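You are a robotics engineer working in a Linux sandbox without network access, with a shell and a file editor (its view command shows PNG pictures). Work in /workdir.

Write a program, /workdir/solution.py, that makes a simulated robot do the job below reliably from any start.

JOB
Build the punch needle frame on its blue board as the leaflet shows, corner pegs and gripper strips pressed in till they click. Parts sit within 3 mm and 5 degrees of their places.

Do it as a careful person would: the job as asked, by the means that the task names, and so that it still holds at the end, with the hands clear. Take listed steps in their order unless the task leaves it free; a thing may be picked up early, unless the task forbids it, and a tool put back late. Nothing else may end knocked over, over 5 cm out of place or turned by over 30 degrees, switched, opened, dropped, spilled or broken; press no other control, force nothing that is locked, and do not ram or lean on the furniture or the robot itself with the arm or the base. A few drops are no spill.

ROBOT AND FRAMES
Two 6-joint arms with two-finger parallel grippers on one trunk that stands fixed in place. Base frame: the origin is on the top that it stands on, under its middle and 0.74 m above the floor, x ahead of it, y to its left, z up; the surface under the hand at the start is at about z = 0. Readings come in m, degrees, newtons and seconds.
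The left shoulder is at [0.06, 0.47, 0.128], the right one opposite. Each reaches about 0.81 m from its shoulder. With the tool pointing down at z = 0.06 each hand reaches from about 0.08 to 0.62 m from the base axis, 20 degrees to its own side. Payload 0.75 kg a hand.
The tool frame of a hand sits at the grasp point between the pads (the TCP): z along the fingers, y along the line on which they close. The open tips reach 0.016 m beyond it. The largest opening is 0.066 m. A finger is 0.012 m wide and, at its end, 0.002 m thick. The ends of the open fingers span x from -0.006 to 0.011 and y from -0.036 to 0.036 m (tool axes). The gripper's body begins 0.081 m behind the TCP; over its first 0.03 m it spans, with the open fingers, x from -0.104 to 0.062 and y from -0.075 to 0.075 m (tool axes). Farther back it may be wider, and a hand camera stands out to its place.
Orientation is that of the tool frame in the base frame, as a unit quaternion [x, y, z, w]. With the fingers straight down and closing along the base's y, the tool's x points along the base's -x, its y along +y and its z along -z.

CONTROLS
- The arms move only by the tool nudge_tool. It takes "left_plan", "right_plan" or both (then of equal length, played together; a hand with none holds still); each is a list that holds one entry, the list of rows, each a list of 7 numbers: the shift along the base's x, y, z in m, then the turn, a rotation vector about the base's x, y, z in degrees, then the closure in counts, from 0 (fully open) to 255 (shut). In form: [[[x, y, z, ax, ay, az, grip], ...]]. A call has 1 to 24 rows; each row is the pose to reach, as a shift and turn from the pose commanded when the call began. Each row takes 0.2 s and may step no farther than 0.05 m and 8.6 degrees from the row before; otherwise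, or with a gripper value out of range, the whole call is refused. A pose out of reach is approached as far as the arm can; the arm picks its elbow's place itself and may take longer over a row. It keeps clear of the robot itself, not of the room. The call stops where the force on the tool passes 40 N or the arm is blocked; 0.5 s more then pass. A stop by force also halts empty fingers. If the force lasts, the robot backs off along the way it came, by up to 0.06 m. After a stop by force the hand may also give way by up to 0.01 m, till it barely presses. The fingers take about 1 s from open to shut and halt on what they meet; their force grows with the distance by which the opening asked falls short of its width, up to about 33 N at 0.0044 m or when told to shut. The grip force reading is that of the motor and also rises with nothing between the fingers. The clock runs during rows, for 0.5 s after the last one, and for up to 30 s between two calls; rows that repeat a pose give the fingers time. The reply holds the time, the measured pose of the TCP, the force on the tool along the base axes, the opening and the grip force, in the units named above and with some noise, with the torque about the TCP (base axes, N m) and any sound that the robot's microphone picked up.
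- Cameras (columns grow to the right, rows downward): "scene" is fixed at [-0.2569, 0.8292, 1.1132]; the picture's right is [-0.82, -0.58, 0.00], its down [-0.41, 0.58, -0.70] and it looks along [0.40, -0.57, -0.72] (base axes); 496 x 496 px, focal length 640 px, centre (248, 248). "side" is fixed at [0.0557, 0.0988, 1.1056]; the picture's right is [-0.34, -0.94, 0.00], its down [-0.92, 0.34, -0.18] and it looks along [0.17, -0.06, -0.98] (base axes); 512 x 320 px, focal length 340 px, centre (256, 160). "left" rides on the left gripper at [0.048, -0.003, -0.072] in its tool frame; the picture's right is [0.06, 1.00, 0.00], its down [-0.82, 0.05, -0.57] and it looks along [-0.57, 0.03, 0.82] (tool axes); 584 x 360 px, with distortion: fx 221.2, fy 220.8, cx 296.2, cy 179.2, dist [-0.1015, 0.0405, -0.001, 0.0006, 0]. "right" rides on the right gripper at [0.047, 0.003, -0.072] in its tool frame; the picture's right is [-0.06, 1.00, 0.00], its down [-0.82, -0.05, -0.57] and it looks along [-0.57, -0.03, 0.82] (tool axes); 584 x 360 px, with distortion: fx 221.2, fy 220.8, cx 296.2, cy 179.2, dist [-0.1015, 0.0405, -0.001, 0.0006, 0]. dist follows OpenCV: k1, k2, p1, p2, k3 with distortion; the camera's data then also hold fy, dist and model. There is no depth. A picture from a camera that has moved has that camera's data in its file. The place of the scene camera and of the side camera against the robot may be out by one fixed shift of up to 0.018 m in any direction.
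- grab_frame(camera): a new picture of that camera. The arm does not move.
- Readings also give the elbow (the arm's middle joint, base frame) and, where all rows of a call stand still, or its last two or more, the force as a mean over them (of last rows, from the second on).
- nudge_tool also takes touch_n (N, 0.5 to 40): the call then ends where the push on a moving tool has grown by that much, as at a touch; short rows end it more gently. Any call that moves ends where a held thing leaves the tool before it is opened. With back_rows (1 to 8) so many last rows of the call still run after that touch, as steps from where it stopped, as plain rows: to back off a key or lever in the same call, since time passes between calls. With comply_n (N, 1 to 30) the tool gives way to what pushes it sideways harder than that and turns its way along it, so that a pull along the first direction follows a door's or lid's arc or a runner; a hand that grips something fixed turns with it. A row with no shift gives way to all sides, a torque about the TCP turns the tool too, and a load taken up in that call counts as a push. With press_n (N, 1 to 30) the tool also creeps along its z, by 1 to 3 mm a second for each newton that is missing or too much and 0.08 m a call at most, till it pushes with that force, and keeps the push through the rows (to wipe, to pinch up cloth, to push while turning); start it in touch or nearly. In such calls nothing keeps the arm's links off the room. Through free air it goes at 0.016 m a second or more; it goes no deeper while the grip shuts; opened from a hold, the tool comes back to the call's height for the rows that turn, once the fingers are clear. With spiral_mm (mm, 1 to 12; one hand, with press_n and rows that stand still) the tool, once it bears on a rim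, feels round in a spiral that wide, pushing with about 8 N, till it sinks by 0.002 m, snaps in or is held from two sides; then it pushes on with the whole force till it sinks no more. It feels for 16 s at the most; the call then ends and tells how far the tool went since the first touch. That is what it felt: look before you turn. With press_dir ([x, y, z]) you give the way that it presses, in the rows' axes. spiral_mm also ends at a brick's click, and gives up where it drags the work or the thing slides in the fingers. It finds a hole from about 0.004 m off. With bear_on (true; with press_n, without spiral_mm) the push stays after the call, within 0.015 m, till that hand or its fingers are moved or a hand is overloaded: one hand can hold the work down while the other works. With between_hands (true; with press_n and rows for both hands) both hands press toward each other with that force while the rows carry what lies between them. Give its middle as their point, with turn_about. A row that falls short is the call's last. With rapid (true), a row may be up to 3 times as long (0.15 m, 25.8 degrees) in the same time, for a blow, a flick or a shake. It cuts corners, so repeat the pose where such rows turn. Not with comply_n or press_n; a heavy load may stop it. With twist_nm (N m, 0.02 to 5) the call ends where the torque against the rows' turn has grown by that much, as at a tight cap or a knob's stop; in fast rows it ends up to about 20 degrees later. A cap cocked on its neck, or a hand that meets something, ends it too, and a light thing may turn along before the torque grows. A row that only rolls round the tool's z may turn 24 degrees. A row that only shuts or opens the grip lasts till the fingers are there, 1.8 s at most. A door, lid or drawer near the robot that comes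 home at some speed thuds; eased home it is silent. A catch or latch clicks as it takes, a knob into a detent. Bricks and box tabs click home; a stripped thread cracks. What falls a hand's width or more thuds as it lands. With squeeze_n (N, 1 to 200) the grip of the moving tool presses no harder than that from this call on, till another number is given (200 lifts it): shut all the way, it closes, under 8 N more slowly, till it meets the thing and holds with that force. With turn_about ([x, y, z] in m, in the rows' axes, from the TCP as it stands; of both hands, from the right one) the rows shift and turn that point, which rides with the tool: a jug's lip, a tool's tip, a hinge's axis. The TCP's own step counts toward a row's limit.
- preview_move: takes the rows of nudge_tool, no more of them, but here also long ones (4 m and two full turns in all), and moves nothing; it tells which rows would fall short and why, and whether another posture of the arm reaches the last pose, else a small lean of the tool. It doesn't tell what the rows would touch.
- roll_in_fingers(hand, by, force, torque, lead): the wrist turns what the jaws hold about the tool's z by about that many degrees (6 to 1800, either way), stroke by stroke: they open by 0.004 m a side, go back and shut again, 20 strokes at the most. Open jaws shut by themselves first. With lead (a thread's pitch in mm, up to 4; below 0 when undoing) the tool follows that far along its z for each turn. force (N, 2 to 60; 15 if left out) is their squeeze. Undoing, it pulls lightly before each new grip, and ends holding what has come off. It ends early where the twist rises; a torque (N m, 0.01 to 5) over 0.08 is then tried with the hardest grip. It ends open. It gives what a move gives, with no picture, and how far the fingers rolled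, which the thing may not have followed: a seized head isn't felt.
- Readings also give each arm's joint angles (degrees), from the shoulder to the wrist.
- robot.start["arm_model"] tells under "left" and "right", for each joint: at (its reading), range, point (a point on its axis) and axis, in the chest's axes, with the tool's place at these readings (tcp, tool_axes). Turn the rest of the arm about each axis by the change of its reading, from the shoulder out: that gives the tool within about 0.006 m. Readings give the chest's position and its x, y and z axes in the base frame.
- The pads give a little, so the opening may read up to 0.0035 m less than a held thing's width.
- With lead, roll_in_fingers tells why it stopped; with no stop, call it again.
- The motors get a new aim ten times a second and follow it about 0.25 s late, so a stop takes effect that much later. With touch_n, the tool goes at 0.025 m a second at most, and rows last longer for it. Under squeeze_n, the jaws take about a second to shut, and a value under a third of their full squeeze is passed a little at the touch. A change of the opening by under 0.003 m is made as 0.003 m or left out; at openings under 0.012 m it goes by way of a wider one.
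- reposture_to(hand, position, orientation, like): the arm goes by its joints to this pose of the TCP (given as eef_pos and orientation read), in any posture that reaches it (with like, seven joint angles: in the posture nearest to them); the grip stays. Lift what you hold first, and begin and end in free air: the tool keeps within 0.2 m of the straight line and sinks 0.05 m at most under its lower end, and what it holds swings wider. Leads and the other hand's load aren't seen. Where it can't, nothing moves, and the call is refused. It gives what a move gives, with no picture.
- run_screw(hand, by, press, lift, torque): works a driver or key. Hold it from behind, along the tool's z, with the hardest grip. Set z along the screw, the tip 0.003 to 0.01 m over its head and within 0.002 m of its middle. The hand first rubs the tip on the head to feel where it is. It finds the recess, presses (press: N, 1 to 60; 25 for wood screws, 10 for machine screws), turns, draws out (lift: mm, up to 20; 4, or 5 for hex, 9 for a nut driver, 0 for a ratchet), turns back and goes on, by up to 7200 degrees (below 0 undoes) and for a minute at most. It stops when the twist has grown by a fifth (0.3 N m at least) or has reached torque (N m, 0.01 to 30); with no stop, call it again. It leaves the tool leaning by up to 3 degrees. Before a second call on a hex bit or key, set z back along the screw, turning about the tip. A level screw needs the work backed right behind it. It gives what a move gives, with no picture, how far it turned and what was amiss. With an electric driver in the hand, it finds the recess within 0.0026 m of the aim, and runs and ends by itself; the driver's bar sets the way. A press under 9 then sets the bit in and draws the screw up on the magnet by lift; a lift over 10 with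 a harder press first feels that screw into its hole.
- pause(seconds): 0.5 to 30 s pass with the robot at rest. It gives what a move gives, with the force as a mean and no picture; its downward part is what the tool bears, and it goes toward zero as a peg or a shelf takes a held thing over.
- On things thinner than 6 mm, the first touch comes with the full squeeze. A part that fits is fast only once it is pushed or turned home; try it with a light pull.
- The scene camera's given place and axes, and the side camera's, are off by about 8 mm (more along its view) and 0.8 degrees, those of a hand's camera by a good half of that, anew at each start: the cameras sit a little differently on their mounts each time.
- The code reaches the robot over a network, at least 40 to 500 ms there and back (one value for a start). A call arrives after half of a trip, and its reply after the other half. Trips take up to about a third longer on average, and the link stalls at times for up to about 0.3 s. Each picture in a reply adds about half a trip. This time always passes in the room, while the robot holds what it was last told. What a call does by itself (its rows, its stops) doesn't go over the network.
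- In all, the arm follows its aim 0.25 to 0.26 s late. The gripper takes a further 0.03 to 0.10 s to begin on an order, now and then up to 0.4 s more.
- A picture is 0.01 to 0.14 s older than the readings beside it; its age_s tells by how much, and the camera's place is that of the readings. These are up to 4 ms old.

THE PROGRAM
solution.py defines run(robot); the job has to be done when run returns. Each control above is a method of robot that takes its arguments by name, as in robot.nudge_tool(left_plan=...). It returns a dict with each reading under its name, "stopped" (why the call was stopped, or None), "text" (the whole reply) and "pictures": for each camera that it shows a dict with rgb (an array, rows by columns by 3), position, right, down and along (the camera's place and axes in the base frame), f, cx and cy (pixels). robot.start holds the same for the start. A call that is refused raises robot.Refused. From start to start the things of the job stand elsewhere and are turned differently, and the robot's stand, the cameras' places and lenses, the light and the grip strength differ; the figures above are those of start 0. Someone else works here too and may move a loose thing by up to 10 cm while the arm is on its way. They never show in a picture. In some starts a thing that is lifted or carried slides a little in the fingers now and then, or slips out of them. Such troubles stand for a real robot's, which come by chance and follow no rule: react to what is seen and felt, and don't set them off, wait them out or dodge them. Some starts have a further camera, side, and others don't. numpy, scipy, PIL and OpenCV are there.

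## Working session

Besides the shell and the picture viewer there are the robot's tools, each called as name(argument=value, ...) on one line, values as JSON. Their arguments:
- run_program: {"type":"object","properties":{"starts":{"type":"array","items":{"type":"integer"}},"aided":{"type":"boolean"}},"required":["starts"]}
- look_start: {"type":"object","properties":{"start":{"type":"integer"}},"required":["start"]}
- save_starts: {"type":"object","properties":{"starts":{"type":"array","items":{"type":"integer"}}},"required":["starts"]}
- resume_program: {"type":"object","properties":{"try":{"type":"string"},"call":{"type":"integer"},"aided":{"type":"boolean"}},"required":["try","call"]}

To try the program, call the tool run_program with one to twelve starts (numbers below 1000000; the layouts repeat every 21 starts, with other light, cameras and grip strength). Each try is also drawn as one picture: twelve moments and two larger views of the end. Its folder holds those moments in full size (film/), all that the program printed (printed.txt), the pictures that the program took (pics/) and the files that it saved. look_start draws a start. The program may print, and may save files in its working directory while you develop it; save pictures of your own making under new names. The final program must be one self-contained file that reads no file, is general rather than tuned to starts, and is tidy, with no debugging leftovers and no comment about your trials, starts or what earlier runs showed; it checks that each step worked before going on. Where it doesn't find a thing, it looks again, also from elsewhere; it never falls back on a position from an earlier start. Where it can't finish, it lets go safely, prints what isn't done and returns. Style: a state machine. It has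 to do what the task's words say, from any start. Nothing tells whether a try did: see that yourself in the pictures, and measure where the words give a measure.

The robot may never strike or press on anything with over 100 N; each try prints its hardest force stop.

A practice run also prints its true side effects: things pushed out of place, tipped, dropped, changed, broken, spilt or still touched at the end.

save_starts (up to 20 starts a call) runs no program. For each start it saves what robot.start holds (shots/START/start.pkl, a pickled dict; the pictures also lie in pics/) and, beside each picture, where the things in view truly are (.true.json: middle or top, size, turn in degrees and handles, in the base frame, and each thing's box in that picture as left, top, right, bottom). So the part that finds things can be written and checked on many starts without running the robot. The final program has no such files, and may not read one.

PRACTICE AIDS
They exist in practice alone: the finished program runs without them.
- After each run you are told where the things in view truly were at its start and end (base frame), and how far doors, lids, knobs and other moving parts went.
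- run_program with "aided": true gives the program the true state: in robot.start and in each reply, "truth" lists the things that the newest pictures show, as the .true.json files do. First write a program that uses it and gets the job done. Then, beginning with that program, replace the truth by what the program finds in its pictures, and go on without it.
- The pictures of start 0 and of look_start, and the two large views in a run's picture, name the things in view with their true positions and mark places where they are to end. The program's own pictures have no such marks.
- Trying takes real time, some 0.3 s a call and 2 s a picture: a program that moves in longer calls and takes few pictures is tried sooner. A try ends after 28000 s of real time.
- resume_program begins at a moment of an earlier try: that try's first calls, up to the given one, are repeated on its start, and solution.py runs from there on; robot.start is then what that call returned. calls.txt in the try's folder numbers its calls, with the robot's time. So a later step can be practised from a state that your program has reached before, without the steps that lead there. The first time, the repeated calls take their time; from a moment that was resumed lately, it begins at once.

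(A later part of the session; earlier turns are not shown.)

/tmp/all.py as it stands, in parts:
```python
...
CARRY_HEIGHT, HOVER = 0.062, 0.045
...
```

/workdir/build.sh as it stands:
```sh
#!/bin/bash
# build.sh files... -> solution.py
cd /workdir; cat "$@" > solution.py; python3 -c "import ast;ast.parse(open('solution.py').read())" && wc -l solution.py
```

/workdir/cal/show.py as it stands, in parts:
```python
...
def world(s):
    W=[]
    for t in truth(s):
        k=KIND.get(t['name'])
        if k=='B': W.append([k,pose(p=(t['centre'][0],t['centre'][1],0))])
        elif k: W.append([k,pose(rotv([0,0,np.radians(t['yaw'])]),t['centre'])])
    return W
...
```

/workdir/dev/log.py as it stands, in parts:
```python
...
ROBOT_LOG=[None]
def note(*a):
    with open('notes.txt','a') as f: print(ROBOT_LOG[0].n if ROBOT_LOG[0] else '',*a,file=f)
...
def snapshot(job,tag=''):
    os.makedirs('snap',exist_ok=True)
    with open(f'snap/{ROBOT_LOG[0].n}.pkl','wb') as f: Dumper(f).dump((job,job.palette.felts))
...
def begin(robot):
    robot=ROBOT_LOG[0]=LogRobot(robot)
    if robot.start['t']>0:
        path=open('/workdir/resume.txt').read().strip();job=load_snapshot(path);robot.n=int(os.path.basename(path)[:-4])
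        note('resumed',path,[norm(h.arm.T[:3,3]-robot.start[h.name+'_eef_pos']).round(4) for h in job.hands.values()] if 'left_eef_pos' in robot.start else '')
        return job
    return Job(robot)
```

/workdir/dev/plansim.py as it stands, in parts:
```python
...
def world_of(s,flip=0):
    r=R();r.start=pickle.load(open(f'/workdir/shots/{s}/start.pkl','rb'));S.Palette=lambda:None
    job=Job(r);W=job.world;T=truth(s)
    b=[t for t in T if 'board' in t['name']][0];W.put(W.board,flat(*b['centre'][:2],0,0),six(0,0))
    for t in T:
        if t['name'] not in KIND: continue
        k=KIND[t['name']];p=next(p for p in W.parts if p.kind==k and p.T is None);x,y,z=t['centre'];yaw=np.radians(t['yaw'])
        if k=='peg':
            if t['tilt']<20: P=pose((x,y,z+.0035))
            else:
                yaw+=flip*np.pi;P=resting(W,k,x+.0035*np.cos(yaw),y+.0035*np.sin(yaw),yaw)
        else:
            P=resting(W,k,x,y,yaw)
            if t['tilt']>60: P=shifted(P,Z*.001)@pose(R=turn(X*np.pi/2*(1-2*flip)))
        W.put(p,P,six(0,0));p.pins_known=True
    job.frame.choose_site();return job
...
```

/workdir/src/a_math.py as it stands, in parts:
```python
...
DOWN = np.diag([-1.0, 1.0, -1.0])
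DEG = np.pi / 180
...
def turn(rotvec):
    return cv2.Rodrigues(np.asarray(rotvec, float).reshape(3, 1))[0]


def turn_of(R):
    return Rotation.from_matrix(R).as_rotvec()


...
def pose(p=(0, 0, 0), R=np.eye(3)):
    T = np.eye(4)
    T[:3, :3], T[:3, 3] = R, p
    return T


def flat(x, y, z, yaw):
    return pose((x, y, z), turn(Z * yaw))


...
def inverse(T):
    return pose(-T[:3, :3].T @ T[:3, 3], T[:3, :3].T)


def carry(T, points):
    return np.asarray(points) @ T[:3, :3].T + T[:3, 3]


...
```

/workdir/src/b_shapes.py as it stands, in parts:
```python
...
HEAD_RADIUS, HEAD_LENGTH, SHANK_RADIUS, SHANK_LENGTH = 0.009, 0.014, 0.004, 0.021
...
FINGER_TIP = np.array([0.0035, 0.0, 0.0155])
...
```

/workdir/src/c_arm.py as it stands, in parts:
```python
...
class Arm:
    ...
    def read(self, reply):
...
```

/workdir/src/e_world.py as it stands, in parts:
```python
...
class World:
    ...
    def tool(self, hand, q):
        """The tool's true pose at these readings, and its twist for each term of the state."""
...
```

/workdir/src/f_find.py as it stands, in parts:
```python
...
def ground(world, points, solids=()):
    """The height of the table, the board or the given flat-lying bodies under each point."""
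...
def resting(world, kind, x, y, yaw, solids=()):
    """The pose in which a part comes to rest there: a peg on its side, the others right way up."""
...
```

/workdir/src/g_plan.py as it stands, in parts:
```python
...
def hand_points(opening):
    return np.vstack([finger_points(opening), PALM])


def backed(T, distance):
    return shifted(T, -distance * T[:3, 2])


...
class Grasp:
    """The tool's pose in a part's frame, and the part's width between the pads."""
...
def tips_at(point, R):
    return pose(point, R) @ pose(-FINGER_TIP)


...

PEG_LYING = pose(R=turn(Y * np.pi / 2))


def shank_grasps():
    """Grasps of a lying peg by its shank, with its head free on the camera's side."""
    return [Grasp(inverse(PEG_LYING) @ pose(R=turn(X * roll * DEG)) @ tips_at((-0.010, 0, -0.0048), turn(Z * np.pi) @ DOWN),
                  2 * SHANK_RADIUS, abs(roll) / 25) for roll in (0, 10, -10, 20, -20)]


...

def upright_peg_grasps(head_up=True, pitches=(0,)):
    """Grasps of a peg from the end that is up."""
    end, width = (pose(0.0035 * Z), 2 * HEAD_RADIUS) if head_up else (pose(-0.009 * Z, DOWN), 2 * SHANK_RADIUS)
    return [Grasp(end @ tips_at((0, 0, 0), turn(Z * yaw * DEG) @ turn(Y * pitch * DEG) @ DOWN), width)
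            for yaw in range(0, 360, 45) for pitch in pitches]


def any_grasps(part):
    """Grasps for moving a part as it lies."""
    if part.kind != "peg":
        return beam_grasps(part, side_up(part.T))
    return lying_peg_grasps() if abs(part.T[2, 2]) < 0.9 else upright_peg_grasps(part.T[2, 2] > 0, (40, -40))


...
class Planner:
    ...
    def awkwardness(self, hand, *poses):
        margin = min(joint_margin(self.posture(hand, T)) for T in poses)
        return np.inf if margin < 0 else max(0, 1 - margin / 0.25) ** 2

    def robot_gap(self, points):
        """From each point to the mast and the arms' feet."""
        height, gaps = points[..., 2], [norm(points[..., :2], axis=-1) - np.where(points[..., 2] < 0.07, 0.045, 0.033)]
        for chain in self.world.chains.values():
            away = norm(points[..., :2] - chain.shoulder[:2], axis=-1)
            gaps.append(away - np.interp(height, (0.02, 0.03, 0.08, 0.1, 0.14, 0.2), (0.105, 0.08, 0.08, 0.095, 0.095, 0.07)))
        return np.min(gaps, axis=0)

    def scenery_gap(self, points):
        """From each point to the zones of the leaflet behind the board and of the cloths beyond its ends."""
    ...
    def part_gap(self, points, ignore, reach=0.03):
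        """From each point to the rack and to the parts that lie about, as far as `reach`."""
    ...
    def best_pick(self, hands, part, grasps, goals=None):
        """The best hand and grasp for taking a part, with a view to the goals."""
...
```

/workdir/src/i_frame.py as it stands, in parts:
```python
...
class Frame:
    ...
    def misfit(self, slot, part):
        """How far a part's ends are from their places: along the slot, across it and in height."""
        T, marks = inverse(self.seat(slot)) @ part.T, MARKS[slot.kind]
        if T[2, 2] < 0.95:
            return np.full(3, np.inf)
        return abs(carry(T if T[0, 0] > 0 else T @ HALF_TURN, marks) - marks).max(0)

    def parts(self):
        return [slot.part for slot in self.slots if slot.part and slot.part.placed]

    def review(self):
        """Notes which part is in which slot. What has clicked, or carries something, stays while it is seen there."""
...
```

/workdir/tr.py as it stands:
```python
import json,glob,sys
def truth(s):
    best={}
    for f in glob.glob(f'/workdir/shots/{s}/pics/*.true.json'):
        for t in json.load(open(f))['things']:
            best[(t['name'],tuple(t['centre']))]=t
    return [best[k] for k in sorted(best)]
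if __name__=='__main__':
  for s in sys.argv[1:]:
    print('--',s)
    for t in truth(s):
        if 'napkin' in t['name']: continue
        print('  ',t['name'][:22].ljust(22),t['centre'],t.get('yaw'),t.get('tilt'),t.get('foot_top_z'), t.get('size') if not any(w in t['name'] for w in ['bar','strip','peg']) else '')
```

```bash
cd /workdir/dev; export OMP_NUM_THREADS=1; cat > t14.py <<'E'
from plansim import *
for s,fl in ((7,0),(13,0),(14,0),(16,0),(19,0),(2,0),(11,0)):
    job=world_of(s,fl);W=job.world;pl=job.planner
    for p in W.parts[8:]:
        m=pl.best_pick(['right'],p,any_grasps(p))
        if m.cost>3:
            print(s,p.T[:3,3],'board frame',carry(inverse(W.board.T),p.T[:3,3]),p.T[:3,2],m.cost)
            for g in any_grasps(p):
                T=p.T@g.tool;P=carry(T,hand_points(g.width+.004))
                if g.cost<.5: print('    w %.0f c %.1f awk %.1f floor %.1f part %.1f rob %.0f scen %.0f'%(g.width*1e3,g.cost,pl.awkwardness('right',T,backed(T,HOVER)),(P[:,2]-ground(W,P)).min()*1e3,pl.part_gap(P,p).min()*1e3,pl.robot_gap(P).min()*1e3,pl.scenery_gap(P).min()*1e3))
E
python3 t14.py; cd ..; for s in 7 13 14 16 19; do python3 tr.py $s | grep -E "peg|board"; done
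```

```text
7 [ 0.433 -0.331  0.009] board frame [ 0.116 -0.436  0.009] [-0.707 -0.707  0.   ] inf
    w 18 c 0.0 awk 0.0 floor -3.8 part 15.7 rob 187 scen -1
    w 18 c 0.0 awk 0.0 floor -3.8 part 14.4 rob 230 scen 6
    w 8 c 0.0 awk 0.0 floor -3.8 part 19.5 rob 203 scen 12
    w 8 c 0.0 awk 0.0 floor -3.8 part 19.2 rob 248 scen -6
    w 35 c 0.3 awk 0.0 floor -3.8 part 30.0 rob 226 scen -1
    w 35 c 0.3 awk 0.0 floor -3.8 part 27.4 rob 221 scen 3
13 [ 0.345 -0.432  0.009] board frame [ 0.028 -0.437  0.009] [-0.545 -0.839  0.   ] 3.3595111111111122
    w 18 c 0.0 awk 0.0 floor 2.2 part 18.8 rob 106 scen -1
    w 18 c 0.0 awk 0.0 floor -0.8 part 14.6 rob 115 scen 4
    w 8 c 0.0 awk 0.0 floor -3.8 part 7.1 rob 114 scen 15
    w 8 c 0.0 awk 0.0 floor -3.8 part 4.2 rob 129 scen 22
    w 35 c 0.3 awk 0.0 floor -3.8 part 0.9 rob 129 scen -1
    w 35 c 0.3 awk 0.0 floor -3.8 part -1.4 rob 100 scen -1
13 [ 0.405 -0.43   0.009] board frame [ 0.088 -0.435  0.009] [-0.559 -0.829  0.   ] inf
    w 18 c 0.0 awk 0.0 floor -3.8 part 16.6 rob 164 scen -1
    w 18 c 0.0 awk 0.0 floor -3.8 part 12.4 rob 175 scen 5
    w 8 c 0.0 awk 0.0 floor -3.8 part 5.6 rob 173 scen 16
    w 8 c 0.0 awk 0.0 floor -3.8 part 2.2 rob 188 scen 24
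    w 35 c 0.3 awk 0.0 floor -3.8 part 5.5 rob 188 scen -1
    w 35 c 0.3 awk 0.0 floor -3.8 part 2.2 rob 158 scen 1
14 [ 0.297 -0.321  0.009] board frame [-0.02  -0.426  0.009] [ 0.017 -1.     0.   ] inf
    w 18 c 0.0 awk 0.0 floor -3.8 part 21.9 rob 97 scen 21
    w 18 c 0.0 awk 0.0 floor -3.8 part 16.7 rob 103 scen 26
    w 8 c 0.0 awk 0.0 floor -3.8 part 3.8 rob 107 scen 40
    w 8 c 0.0 awk 0.0 floor -3.8 part -0.4 rob 115 scen 26
    w 35 c 0.3 awk 0.0 floor -3.8 part -7.5 rob 121 scen 11
    w 35 c 0.3 awk 0.0 floor -3.8 part -7.5 rob 82 scen 11
16 [ 0.204 -0.503  0.017] board frame [-0.113 -0.408  0.017] [-0.883  0.469  0.   ] inf
    w 18 c 0.0 awk 0.5 floor 4.2 part -8.8 rob -66 scen 34
    w 18 c 0.0 awk 0.2 floor 4.2 part -8.8 rob -17 scen 30
    w 8 c 0.0 awk 0.7 floor 4.2 part -3.7 rob -47 scen 30
    w 8 c 0.0 awk 0.0 floor 4.2 part -2.6 rob 1 scen 26
    w 35 c 0.3 awk 0.1 floor 4.2 part 2.8 rob -24 scen 26
    w 35 c 0.3 awk 0.1 floor 4.2 part 1.4 rob -23 scen 34
19 [ 0.276 -0.429  0.009] board frame [-0.041 -0.434  0.009] [0.946 0.326 0.   ] inf
    w 18 c 0.0 awk 0.0 floor -3.8 part 3.9 rob 72 scen 8
    w 18 c 0.0 awk inf floor -3.8 part 5.2 rob 23 scen 5
    w 8 c 0.0 awk 0.0 floor -3.8 part 12.2 rob 53 scen 7
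    w 8 c 0.0 awk inf floor -3.8 part 13.8 rob 4 scen 4
    w 35 c 0.3 awk 0.0 floor -3.8 part 8.9 rob 45 scen 15
    w 35 c 0.3 awk 0.0 floor -3.8 part 13.3 rob 45 scen 6
11 [ 0.479 -0.173  0.009] board frame [ 0.162 -0.278  0.009] [ 0.956 -0.292  0.   ] inf
    w 18 c 0.0 awk 0.0 floor 4.2 part -5.8 rob 349 scen -65
    w 18 c 0.0 awk 0.0 floor 4.2 part -5.5 rob 338 scen -24
    w 8 c 0.0 awk 0.0 floor -3.8 part 3.3 rob 336 scen -47
    w 8 c 0.0 awk 0.0 floor -3.8 part 4.2 rob 329 scen -6
    w 35 c 0.3 awk 0.0 floor -3.8 part -5.2 rob 352 scen -27
    w 35 c 0.3 awk 0.0 floor -3.8 part -5.8 rob 315 scen -23
   corner peg             [0.192, -0.246, 0.017] -117.0 90 [0.008, 0.026] 
   corner peg             [0.235, -0.313, 0.017] -33.0 90 [0.008, 0.026] 
   corner peg             [0.392, -0.246, 0.017] 61.0 90 [0.008, 0.026] 
   corner peg             [0.435, -0.329, 0.011] -135.0 100 [-0.004, 0.027] 
   frame kit board        [0.317, 0.105, 0.016] -90.0 0 [0.0, 0.031] [0.86, 0.29, 0.031]
   corner peg             [0.145, -0.243, 0.009] 37.0 90 [-0.003, 0.021] 
   corner peg             [0.181, -0.249, 0.017] -94.0 90 [0.008, 0.026] 
   corner peg             [0.347, -0.429, 0.011] -123.0 100 [-0.004, 0.027] 
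   corner peg             [0.407, -0.427, 0.017] -124.0 90 [0.008, 0.026] 
   frame kit board        [0.317, 0.005, 0.016] -90.0 0 [0.0, 0.031] [0.86, 0.29, 0.031]
   corner peg             [0.129, -0.314, 0.009] -162.0 90 [-0.001, 0.019] 
   corner peg             [0.134, -0.122, 0.009] -68.0 90 [-0.002, 0.02] 
   corner peg             [0.297, -0.318, 0.017] -89.0 90 [0.008, 0.026] 
   corner peg             [0.4, -0.314, 0.017] 22.0 90 [0.008, 0.026] 
   frame kit board        [0.317, 0.105, 0.016] -90.0 0 [0.0, 0.031] [0.86, 0.29, 0.031]
   corner peg             [0.153, -0.34, 0.009] -126.0 90 [-0.001, 0.019] 
   corner peg             [0.207, -0.505, 0.017] 152.0 90 [0.008, 0.026] 
   corner peg             [0.291, -0.528, 0.012] -84.0 101 [-0.001, 0.024] 
   corner peg             [0.439, -0.375, 0.017] -138.0 90 [0.008, 0.026] 
   frame kit board        [0.317, -0.095, 0.016] -90.0 0 [0.0, 0.031] [0.86, 0.29, 0.031]
   corner peg             [0.154, -0.364, 0.007] -170.0 77 [-0.009, 0.024] 
   corner peg             [0.273, -0.43, 0.017] 19.0 90 [0.006, 0.028] 
   corner peg             [0.384, -0.22, 0.017] 173.0 90 [0.006, 0.028] 
   corner peg             [0.447, -0.414, 0.017] 117.0 90 [0.006, 0.028] 
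   frame kit board        [0.317, 0.005, 0.016] -90.0 0 [0.0, 0.031] [0.86, 0.29, 0.031]
```

```bash
cd /workdir; python3 - <<'E'
f='/workdir/src/g_plan.py';s=open(f).read()
a=s.index('def shank_grasps');b=s.index('def upright_peg_grasps')
s=s[:a]+'''PEG_DEPTHS = ((0.0048, 0.0), (0.0028, 1.5))


def shank_grasps():
    """Grasps of a lying peg by its shank, with its head free on the camera's side."""
    return [Grasp(inverse(PEG_LYING) @ pose(R=turn(X * roll * DEG)) @ tips_at((-0.010, 0, -depth), turn(Z * np.pi) @ DOWN),
                  2 * SHANK_RADIUS, abs(roll) / 25 + cost) for roll in (0, 10, -10, 20, -20) for depth, cost in PEG_DEPTHS]


def lying_peg_grasps():
    """Any grasps of a lying peg: across its head, across its shank or from end to end."""
    places = ((HEAD_LENGTH / 2, 0, 2 * HEAD_RADIUS), (-0.010, 0, 2 * SHANK_RADIUS), (-0.015, 0, 2 * SHANK_RADIUS),
              ((HEAD_LENGTH - SHANK_LENGTH) / 2, np.pi / 2, HEAD_LENGTH + SHANK_LENGTH))
    return [Grasp(inverse(PEG_LYING) @ pose((along, 0, 0), turn(X * roll * DEG) @ turn(Z * (yaw + flip))) @
                  tips_at(-depth * Z, turn(Y * pitch * DEG) @ DOWN), width, (abs(pitch) + abs(roll)) / 25 + 0.3 * bool(yaw) + cost)
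            for along, yaw, width in places for flip in (0, np.pi) for depth, cost in PEG_DEPTHS
            for pitch in ((0,) if yaw else (0, 20, -20, 35, -35)) for roll in ((0, 15, -15, 30, -30) if yaw else (0, 20, -20))]


'''+s[b:]
s=s.replace("PEG_LYING = pose(R=turn(Y * np.pi / 2))\n\n\nPEG_DEPTHS","PEG_LYING = pose(R=turn(Y * np.pi / 2))\nPEG_DEPTHS")
open(f,'w').write(s)
f='/workdir/dev/plansim.py';s=open(f).read()
s=s.replace("yaw+=flip*np.pi;P=resting(W,k,x+.0035*np.cos(yaw),y+.0035*np.sin(yaw),yaw)","yaw+=flip*np.pi*(t['tilt']==90);P=flat(x,y,z,yaw)@pose(R=turn(Y*t['tilt']*DEG))@pose(Z*.0035)")
open(f,'w').write(s)
E
cd dev; export OMP_NUM_THREADS=1; (python3 plansim.py $(seq 0 20) > /tmp/p0.txt 2>&1 & python3 plansim.py $(seq 21 41) > /tmp/p1.txt 2>&1; wait); cat /tmp/p0.txt /tmp/p1.txt | grep -v "undone 0"; python3 t14.py | grep -v "^   "; cat ../shots/16/pics/000_right.true.json | head -c 900
```

```text
16 [ 0.204 -0.503  0.017] board frame [-0.113 -0.408  0.017] [-0.883  0.469  0.   ] 4.218228800933534
19 [ 0.151 -0.365  0.008] board frame [-0.166 -0.37   0.008] [-0.96  -0.169  0.225] 3.3
11 [ 0.479 -0.173  0.009] board frame [ 0.162 -0.278  0.009] [ 0.956 -0.292  0.   ] 3.66271008636929
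{"time_s": 0.0, "things": [{"name": "long frame bar", "centre": [0.128, 0.179, 0.017], "size": [0.26, 0.03, 0.024], "yaw": 127.0, "tilt": 4, "foot_top_z": [0.0, 0.035]}, {"name": "short frame bar", "centre": [0.307, 0.185, 0.02], "size": [0.22, 0.03, 0.024], "yaw": -90.0, "tilt": 0, "foot_top_z": [0.008, 0.032]}, {"name": "short frame bar", "centre": [0.393, 0.228, 0.02], "size": [0.22, 0.03, 0.024], "yaw": 76.0, "tilt": 0, "foot_top_z": [0.008, 0.032]}, {"name": "long gripper strip", "centre": [0.231, -0.359, 0.015], "size": [0.15, 0.014, 0.014], "yaw": -84.0, "tilt": 0, "foot_top_z": [0.008, 0.022]}, {"name": "long gripper strip", "centre": [0.275, -0.34, 0.015], "size": [0.15, 0.014, 0.014], "yaw": -90.0, "tilt": 0, "foot_top_z": [0.008, 0.022]}, {"name": "short gripper strip", "centre": [0.255, -0.186, 0.015], "size": [0.11, 0.014, 0.014], "yaw": -140.0, "tilt": 0, "foot_top_z": [0.0
```

```bash
cd /workdir; cat > dev/main.py <<'E'
def rel(T): return np.r_[T[:3,3]*1e3,turn_of(T[:3,:3])/DEG].round(1)
JOB=[None]
def _d(a):
    j=JOB[0]
    if isinstance(a,Body): return f'p{j.world.bodies.index(a)}'
    if isinstance(a,Slot): return f's{j.frame.slots.index(a)}'
    if isinstance(a,Move): return f'[{a.hand} c{a.cost:.1f} o{(a.opening or 0)*1e3:.0f} g{rel(a.grasp.tool@pose(FINGER_TIP))[:3] if a.grasp else ""} at{a.goal[:3,3].round(3) if a.goal is not None else ""}]'
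    return str(a)
def _state(name):
    f=getattr(Job,name)
    def g(s,*a):
        if name=='choose':
            snapshot(s)
            if s.frame.site is not None:
                s.frame.review();note('  frame',' '.join(f'{i}:{(s.frame.misfit(x,x.part)*1e3).round(1)}{"C"*x.clicked}' for i,x in enumerate(s.frame.slots) if x.part and (x is s.__dict__.get('_last') or i==1)))
        else:
            note(name.upper(),*map(_d,a),f't={s.hands["left"].arm.reply["t"]:.0f}');s._last=next((x for x in a if isinstance(x,Slot)),None)
        try: return f(s,*a)
        except Setback as e: note('SETBACK',e);raise
    g.__name__=name;setattr(Job,name,g)
for _n in 'survey choose check search examine pick hand_over set_down fit adjust press recover inspect finish'.split(): _state(_n)
def _wrap(cls,name,after):
    f=getattr(cls,name)
    def g(s,*a,**k):
        n=ROBOT_LOG[0].n;r=f(s,*a,**k);note('   ',name,after(s,r,*a),f'({ROBOT_LOG[0].n-n})');return r
    setattr(cls,name,g)
_wrap(Hand,'settle',lambda s,r,*a:f'{r*1e3:.2f}')
_wrap(Hand,'take',lambda s,r,p,m:f'w{s.arm.width*1e3:.1f} {rel(p.T@m.grasp.tool)}')
def _sunk(s,r,aim,marks,aside): return f'{r} {((carry(s.T,marks)-carry(aim(),marks))*1e3).round(1).tolist()} F{s.arm.force.round(0)}'
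_wrap(Hand,'sink',_sunk)
_wrap(Arm,'push',lambda s,r,f:f'{f} F{s.force.round(0)} clicks {s.clicks} {s.reply["stopped"]}')
_wrap(Picture,'ribbing',lambda s,r,*a:f'{r*1e3:.1f}')
_ff=find_parts
def find_parts(world,pictures):
    t=time.process_time();_ff(world,pictures);note('   find_parts lost',[i for i,b in enumerate(world.bodies) if b.T is None],f'{time.process_time()-t:.0f}s')
def run(robot):
    job=JOB[0]=begin(robot)
    try: job.run(job.choose)
    except Exception:
        import traceback;note(traceback.format_exc());raise
    note('END cpu',round(time.process_time()),'setbacks',job.setbacks)
E
cat > dev/n.sh <<'E'
#!/bin/bash
# n.sh RUN [all] : notes
d=$(ls -d /workdir/runs/$1* | head -1)
if [ "$2" = all ]; then sed -n "/^$3 /,\$p" $d/notes.txt | awk -v e=${4:-99999} '$1+0<=e'; else grep -vE "  look|settle|frame $" $d/notes.txt | cut -c1-170; fi
E
chmod +x dev/n.sh; ./build.sh src/*.py dev/log.py dev/main.py
```

```text
2332 solution.py
```

run_program(starts=[30], aided=true)

```text
start 30: the program ran to its end; ended at 567 s after 431 calls; force stops 0; side effects: none; picture: runs/027_start30/film.png
truly, at the start (base frame, m): long frame bar middle [0.195, 0.379, 0.02], turned -100.0 degrees; short frame bar middle [0.307, 0.385, 0.02], turned -90.0 degrees; short frame bar middle [0.382, 0.385, 0.02], turned -90.0 degrees; long gripper strip middle [0.177, -0.134, 0.015], turned -141.0 degrees; long gripper strip middle [0.275, -0.14, 0.015], turned -90.0 degrees; short gripper strip middle [0.096, 0.024, 0.007], turned 117.0 degrees; short gripper strip middle [0.416, -0.123, 0.015], turned -51.0 degrees; corner peg middle [0.215, -0.225, 0.017], turned 97.0 degrees; corner peg middle [0.146, -0.29, 0.009], turned -49.0 degrees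; corner peg middle [0.317, -0.225, 0.017], turned -120.0 degrees; corner peg middle [0.435, -0.257, 0.017], turned -135.0 degrees; long frame bar middle [0.401, 0.094, 0.02], turned 100.0 degrees; frame kit board middle [0.317, 0.105, 0.016], turned -90.0 degrees; frame leaflet middle [0.611, 0.11, 0.133], turned -97.0 degrees; cream napkin middle [0.327, -0.442, 0.022], its own corners [[0.408, -0.372, 0.001], [0.369, -0.493, 0.001], [0.342, -0.557, 0.001], [0.297, -0.387, 0.045]], 24% lying open
truly, at the end (base frame, m): long frame bar middle [0.376, 0.135, 0.02], turned -90.0 degrees; short frame bar middle [0.262, 0.406, 0.02], turned -120.0 degrees; short frame bar middle [0.382, 0.385, 0.02], turned -90.0 degrees; long gripper strip middle [0.177, -0.134, 0.015], turned -141.0 degrees; long gripper strip middle [0.275, -0.14, 0.015], turned -90.0 degrees; short gripper strip middle [0.096, 0.024, 0.007], turned 117.0 degrees; short gripper strip middle [0.416, -0.123, 0.015], turned -51.0 degrees; corner peg middle [0.214, -0.228, 0.017], turned -174.0 degrees; corner peg middle [0.146, -0.29, 0.009], turned -49.0 degrees; corner peg middle [0.318, -0.222, 0.017], turned 151.0 degrees; corner peg middle [0.436, -0.255, 0.017], turned 136.0 degrees; long frame bar middle [0.217, 0.135, 0.02], turned -90.0 degrees; yellow t-shirt middle [0.286, 0.68, 0.032], its own corners (two of the hem, then the upper outer ends) [[0.29, 0.601, 0.001], [0.282, 0.673, 0.001], [0.384, 0.729, 0.001], [0.209, 0.625, 0.001]], the middle of its top edge [0.308, 0.764, 0.005], 20% lying open; frame kit board middle [0.317, 0.105, 0.016], turned -90.0 degrees; cream napkin middle [0.327, -0.442, 0.022], its own corners [[0.408, -0.372, 0.001], [0.369, -0.493, 0.001], [0.342, -0.557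, 0.001], [0.297, -0.387, 0.045]], 24% lying open
s.
Setback: the long bar is not where it was.
Setback: the long bar is not where it was.
Setback: the long bar is not where it was.
Setback: the long bar is not where it was.
Setback: the right arm didn't get there: out of reach.
Setback: the right arm didn't get there: out of reach.
Setback: the right arm didn't get there: out of reach.
Setback: the right arm didn't get there: out of reach.
Setback: the right arm didn't get there: out of reach.
Setback: the right arm didn't get there: out of reach.
Setback: the right arm didn't get there: out of reach.
Setback: the right arm didn't get there: out of reach.
Setback: the right arm didn't get there: out of reach.
Setback: the right arm didn't get there: out of reach.
Setback: the right arm didn't get there: out of reach.
Setback: the right arm didn't get there: out of reach.
Setback: the right arm didn't get there: out of reach.
Setback: the right arm didn't get there: out of reach.
Setback: the right arm didn't get there: out of reach.
Setback: the right arm didn't get there: out of reach.
Setback: the right arm didn't get there: out of reach.
Setback: a move of the right arm was refused.
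Setback: a move of the right arm was refused.
Setback: a move of the right arm was refused.
Setback: a move of the right arm was refused.
Setback: a move of the right arm was refused.
Setback: a move of the right arm was refused.
Setback: a move of the right arm was refused.
Setback: a move of the right arm was refused.
Setback: a move of the right arm was refused.
Setback: a move of the right arm was refused.
Setback: a move of the right arm was refused.
Setback: a move of the right arm was refused.
Setback: a move of the right arm was refused.
Setback: a move of the right arm was refused.
Setback: a move of the right arm was refused.
Setback: a move of the right arm was refused.
Setback: a move of the right arm was refused.
Setback: a move of the right arm was refused.
Setback: a move of the right arm was refused.
Setback: a move of the right arm was refused.
Setback: a move of the right arm was refused.
Setback: a move of the right arm was refused.
Setback: a move of the right arm was refused.
Setback: a move of the right arm was refused.
Setback: a move of the right arm was refused.
Setback: a move of the right arm was refused.
Setback: a move of the right arm was refused.
Setback: a move of the right arm was refused.
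Not done: short bar, short bar, peg, peg, peg, peg, long strip, long strip, short strip, short strip.
```

```bash
cd /workdir; dev/n.sh 027 all 0 | cut -c1-200 | head -150
```

```text
0 SURVEY t=0
50   look l 
50   look l 
50   look l 
50   look l 
50   look l 
50   look l 
50   look l 
50   look l 
50   look r 
50   look r 
50   look r 
50   look r 
50   look r 
50   look r 
50   look r 
50   look r 
50    find_parts lost [] 7s
50   frame 
50 PICK p2 [left c0.2 o48 g[ 0.  0. -3.] at] t=80
55   look l 0:1.00 2:0.98 3:0.76 4:0.92 1:0.77
59   look l 0:1.00 2:0.97 3:0.56 4:0.88 1:0.22
59     settle 0.22 (0)
62     settle 1.92 (2)
64     take w29.5 [ 0.4  0.  -1.1  0.  -0.3  0. ] (9)
67   look l 0:1.00 2h:0.99 3:0.84 4:0.98 1:0.57
67   frame 
67 FIT s0 p2 [left c0.1 o48 g[ 0.6 -0.1 -3.9] at[0.23 0.14 0.02]] t=118
71   look l 2h:0.98 0:1.00 6:1.00 5:0.91 10:0.96 12:0.96
74   look l 2h:0.96 0:1.00 6:1.00 5:1.00
80     settle 0.23 (6)
82   look l 2h:0.98 0:1.00 6:1.00 5:0.98
82     settle 0.38 (0)
87   look l 0:1.00 6:0.99 5:0.98 8:0.98 10:1.00 12:0.97 9:0.62 11:0.88 2:0.96
90   look l 0:0.92 6:0.99 5:0.93 8:0.98 2:0.95 12:1.00 11:0.91 9:0.78 10:0.94
90   frame 0:[0. 0. 0.]
90 PICK p1 [left c1.4 o48 g[ 0.  0. -3.] at] t=150
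93   look l 0:1.00 2:0.99 3:0.88 1:0.98 4:0.49
97   look l 0:1.00 2:0.97 3:0.88 1:0.93
101     settle 1.06 (4)
104     settle 2.02 (2)
106     take w29.5 [0.1 0.  2.6 0.  1.5 0. ] (13)
109   look l 2:0.97 1h:0.83 3:0.89 4:0.46
109   frame 
109 FIT s1 p1 [left c0.1 o48 g[-1.1 -0.  -0.3] at[0.38 0.14 0.02]] t=174
112   look l 1h:0.99 0:1.00 2:1.00
115   look l 1h:0.99 0:1.00
117     settle 0.30 (2)
119   look l 1h:0.99 0:1.00
119     settle 0.26 (0)
124   look l 0:1.00 6:0.98 7:0.97 2:0.91 1:1.00
127   look l 0:1.00 6:0.98 7:0.97 1:0.99 2:0.91
127   frame 1:[0.3 1.1 0.1]
127 PICK p3 [left c0.2 o48 g[ 0.  0. -3.] at] t=196
131   look l 0:1.00 3:1.00 4:0.84
135   look l 0:1.00 3:1.00 4:0.78
139     settle 1.63 (4)
142     settle 0.93 (2)
144     take w29.5 [-0.3  0.   0.8  0.   0.   0. ] (13)
147   look l 0:1.00 3h:1.00 4:0.95
147   frame 1:[0.3 1.1 0.1]
147 FIT s2 p3 [left c0.1 o48 g[ 0.5  0.  -1.9] at[0.3  0.24 0.02]] t=226
152   look l 3h:0.99 2:0.94
152 SETBACK the long bar is not where it was
152 RECOVER t=240
159   look l 2:0.97 3h:0.98
159   frame 1:[0.3 1.2 0.1]
159 FIT s2 p3 [left c0.1 o48 g[ 1.4  0.  -2.5] at[0.3  0.24 0.02]] t=248
162   look l 3h:0.91 2:0.76
162 SETBACK the long bar is not where it was
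162 RECOVER t=251
169   look l 3h:0.99
169   frame 1:[2.1 6.4 1.9]
169 SET_DOWN p3 [left c5.6 o48 g[ 1.5  0.  -2.4] at[0.27 0.41 0.02]] t=259
174   look l 0:1.00 3h:1.00 4:0.99
176     settle 0.85 (1)
181   look l 0:1.00 4:0.98 3:0.97
181   frame 1:[2.1 6.4 1.9]
181 CHECK p1 t=282
184   look l 0:1.00 4:0.92 1:0.99
184   frame 1:[2.1 7.5 1.9]
184 ADJUST s1 t=287
187   look l 0:1.00 1:1.00 4:0.97 3:0.84 2:0.74
191   look l 0:1.00 1:1.00 4:0.65 3:0.80 2:0.97
195     settle 0.56 (4)
198     settle 2.64 (2)
200     take w29.5 [ 0.5  0.  -1.2  0.   0.4  0. ] (13)
203   look l 0:1.00 1h:0.98 4:0.60 3:0.94
211     settle 1.77 (8)
213   look l 1h:1.00 0:1.00 4:0.52
221     settle 0.50 (8)
226   look l 0:1.00 4:0.96 3:0.93 1:1.00 2:0.90
229   look l 0:1.00 1:0.98 4:0.99 3:0.89 2:0.84
229   frame 1:[0.5 0.5 0.2]
229 PICK p3 [left c0.2 o48 g[ 0.  0. -3.] at] t=341
232   look l 0:1.00 4:0.97 3:0.98
236   look l 0:1.00 4:1.00 3:1.00
240     settle 1.23 (4)
243     settle 0.71 (2)
245     take w29.5 [ 0.7  0.  -1.2  0.  -0.1  0. ] (13)
248   look l 0:1.00 3h:0.99 4:0.95
248   frame 1:[0.5 0.5 0.2]
248 FIT s2 p3 [left c0.1 o48 g[ 1.1 -0.  -4. ] at[0.3  0.23 0.02]] t=365
253   look l 3h:0.94 2:0.93
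253 SETBACK the long bar is not where it was
253 RECOVER t=379
260   look l 2:0.96 3h:0.97
260   frame 1:[0.9 0.5 0.2]
260 FIT s2 p3 [left c0.1 o48 g[ 1.6  0.  -4.4] at[0.3  0.24 0.02]] t=387
263   look l 3h:0.92 2:0.88
263 SETBACK the long bar is not where it was
263 RECOVER t=390
270   look l 2:1.00 3h:0.84
270   frame 1:[0.9 0.5 0.3]
270 FIT s2 p3 [left c0.1 o48 g[ 1.5  0.  -4.3] at[0.3  0.24 0.02]] t=398
273   look l 3h:0.92 2:0.97
273 SETBACK the long bar is not where it was
273 RECOVER t=401
280   look l 2:0.97 3h:0.91
280   frame 1:[0.9 0.5 0.3]
280 FIT s2 p3 [left c0.1 o48 g[ 1.5  0.1 -4.3] at[0.3  0.24 0.02]] t=409
283   look l 3h:0.86 2:0.90
283 SETBACK the long bar is not where it was
283 RECOVER t=412
286 SETBACK the right arm didn't get there: out of reach
286 RECOVER t=416
289 SETBACK the right arm didn't get there: out of reach
289 RECOVER t=419
292 SETBACK the right arm didn't get there: out of reach
292 RECOVER t=423
295 SETBACK the right arm didn't get there: out of reach
295 RECOVER t=426
298 SETBACK the right arm didn't get there: out of reach
298 RECOVER t=429
301 SETBACK the right arm didn't get there: out of reach
301 RECOVER t=432
304 SETBACK the right arm didn't get there: out of reach
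304 RECOVER t=436
307 SETBACK the right arm didn't get there: out of reach
307 RECOVER t=439
310 SETBACK the right arm didn't get there: out of reach
310 RECOVER t=442
313 SETBACK the right arm didn't get there: out of reach
313 RECOVER t=445
316 SETBACK the right arm didn't get there: out of reach
316 RECOVER t=449
319 SETBACK the right arm didn't get there: out of reach
319 RECOVER t=452
322 SETBACK the right arm didn't get there: out of reach
322 RECOVER t=455
```

```bash
cd /workdir/dev; python3 lk.py 027 152 162 169 253 184 131 -s 1.3
```

```text
(no output)
```

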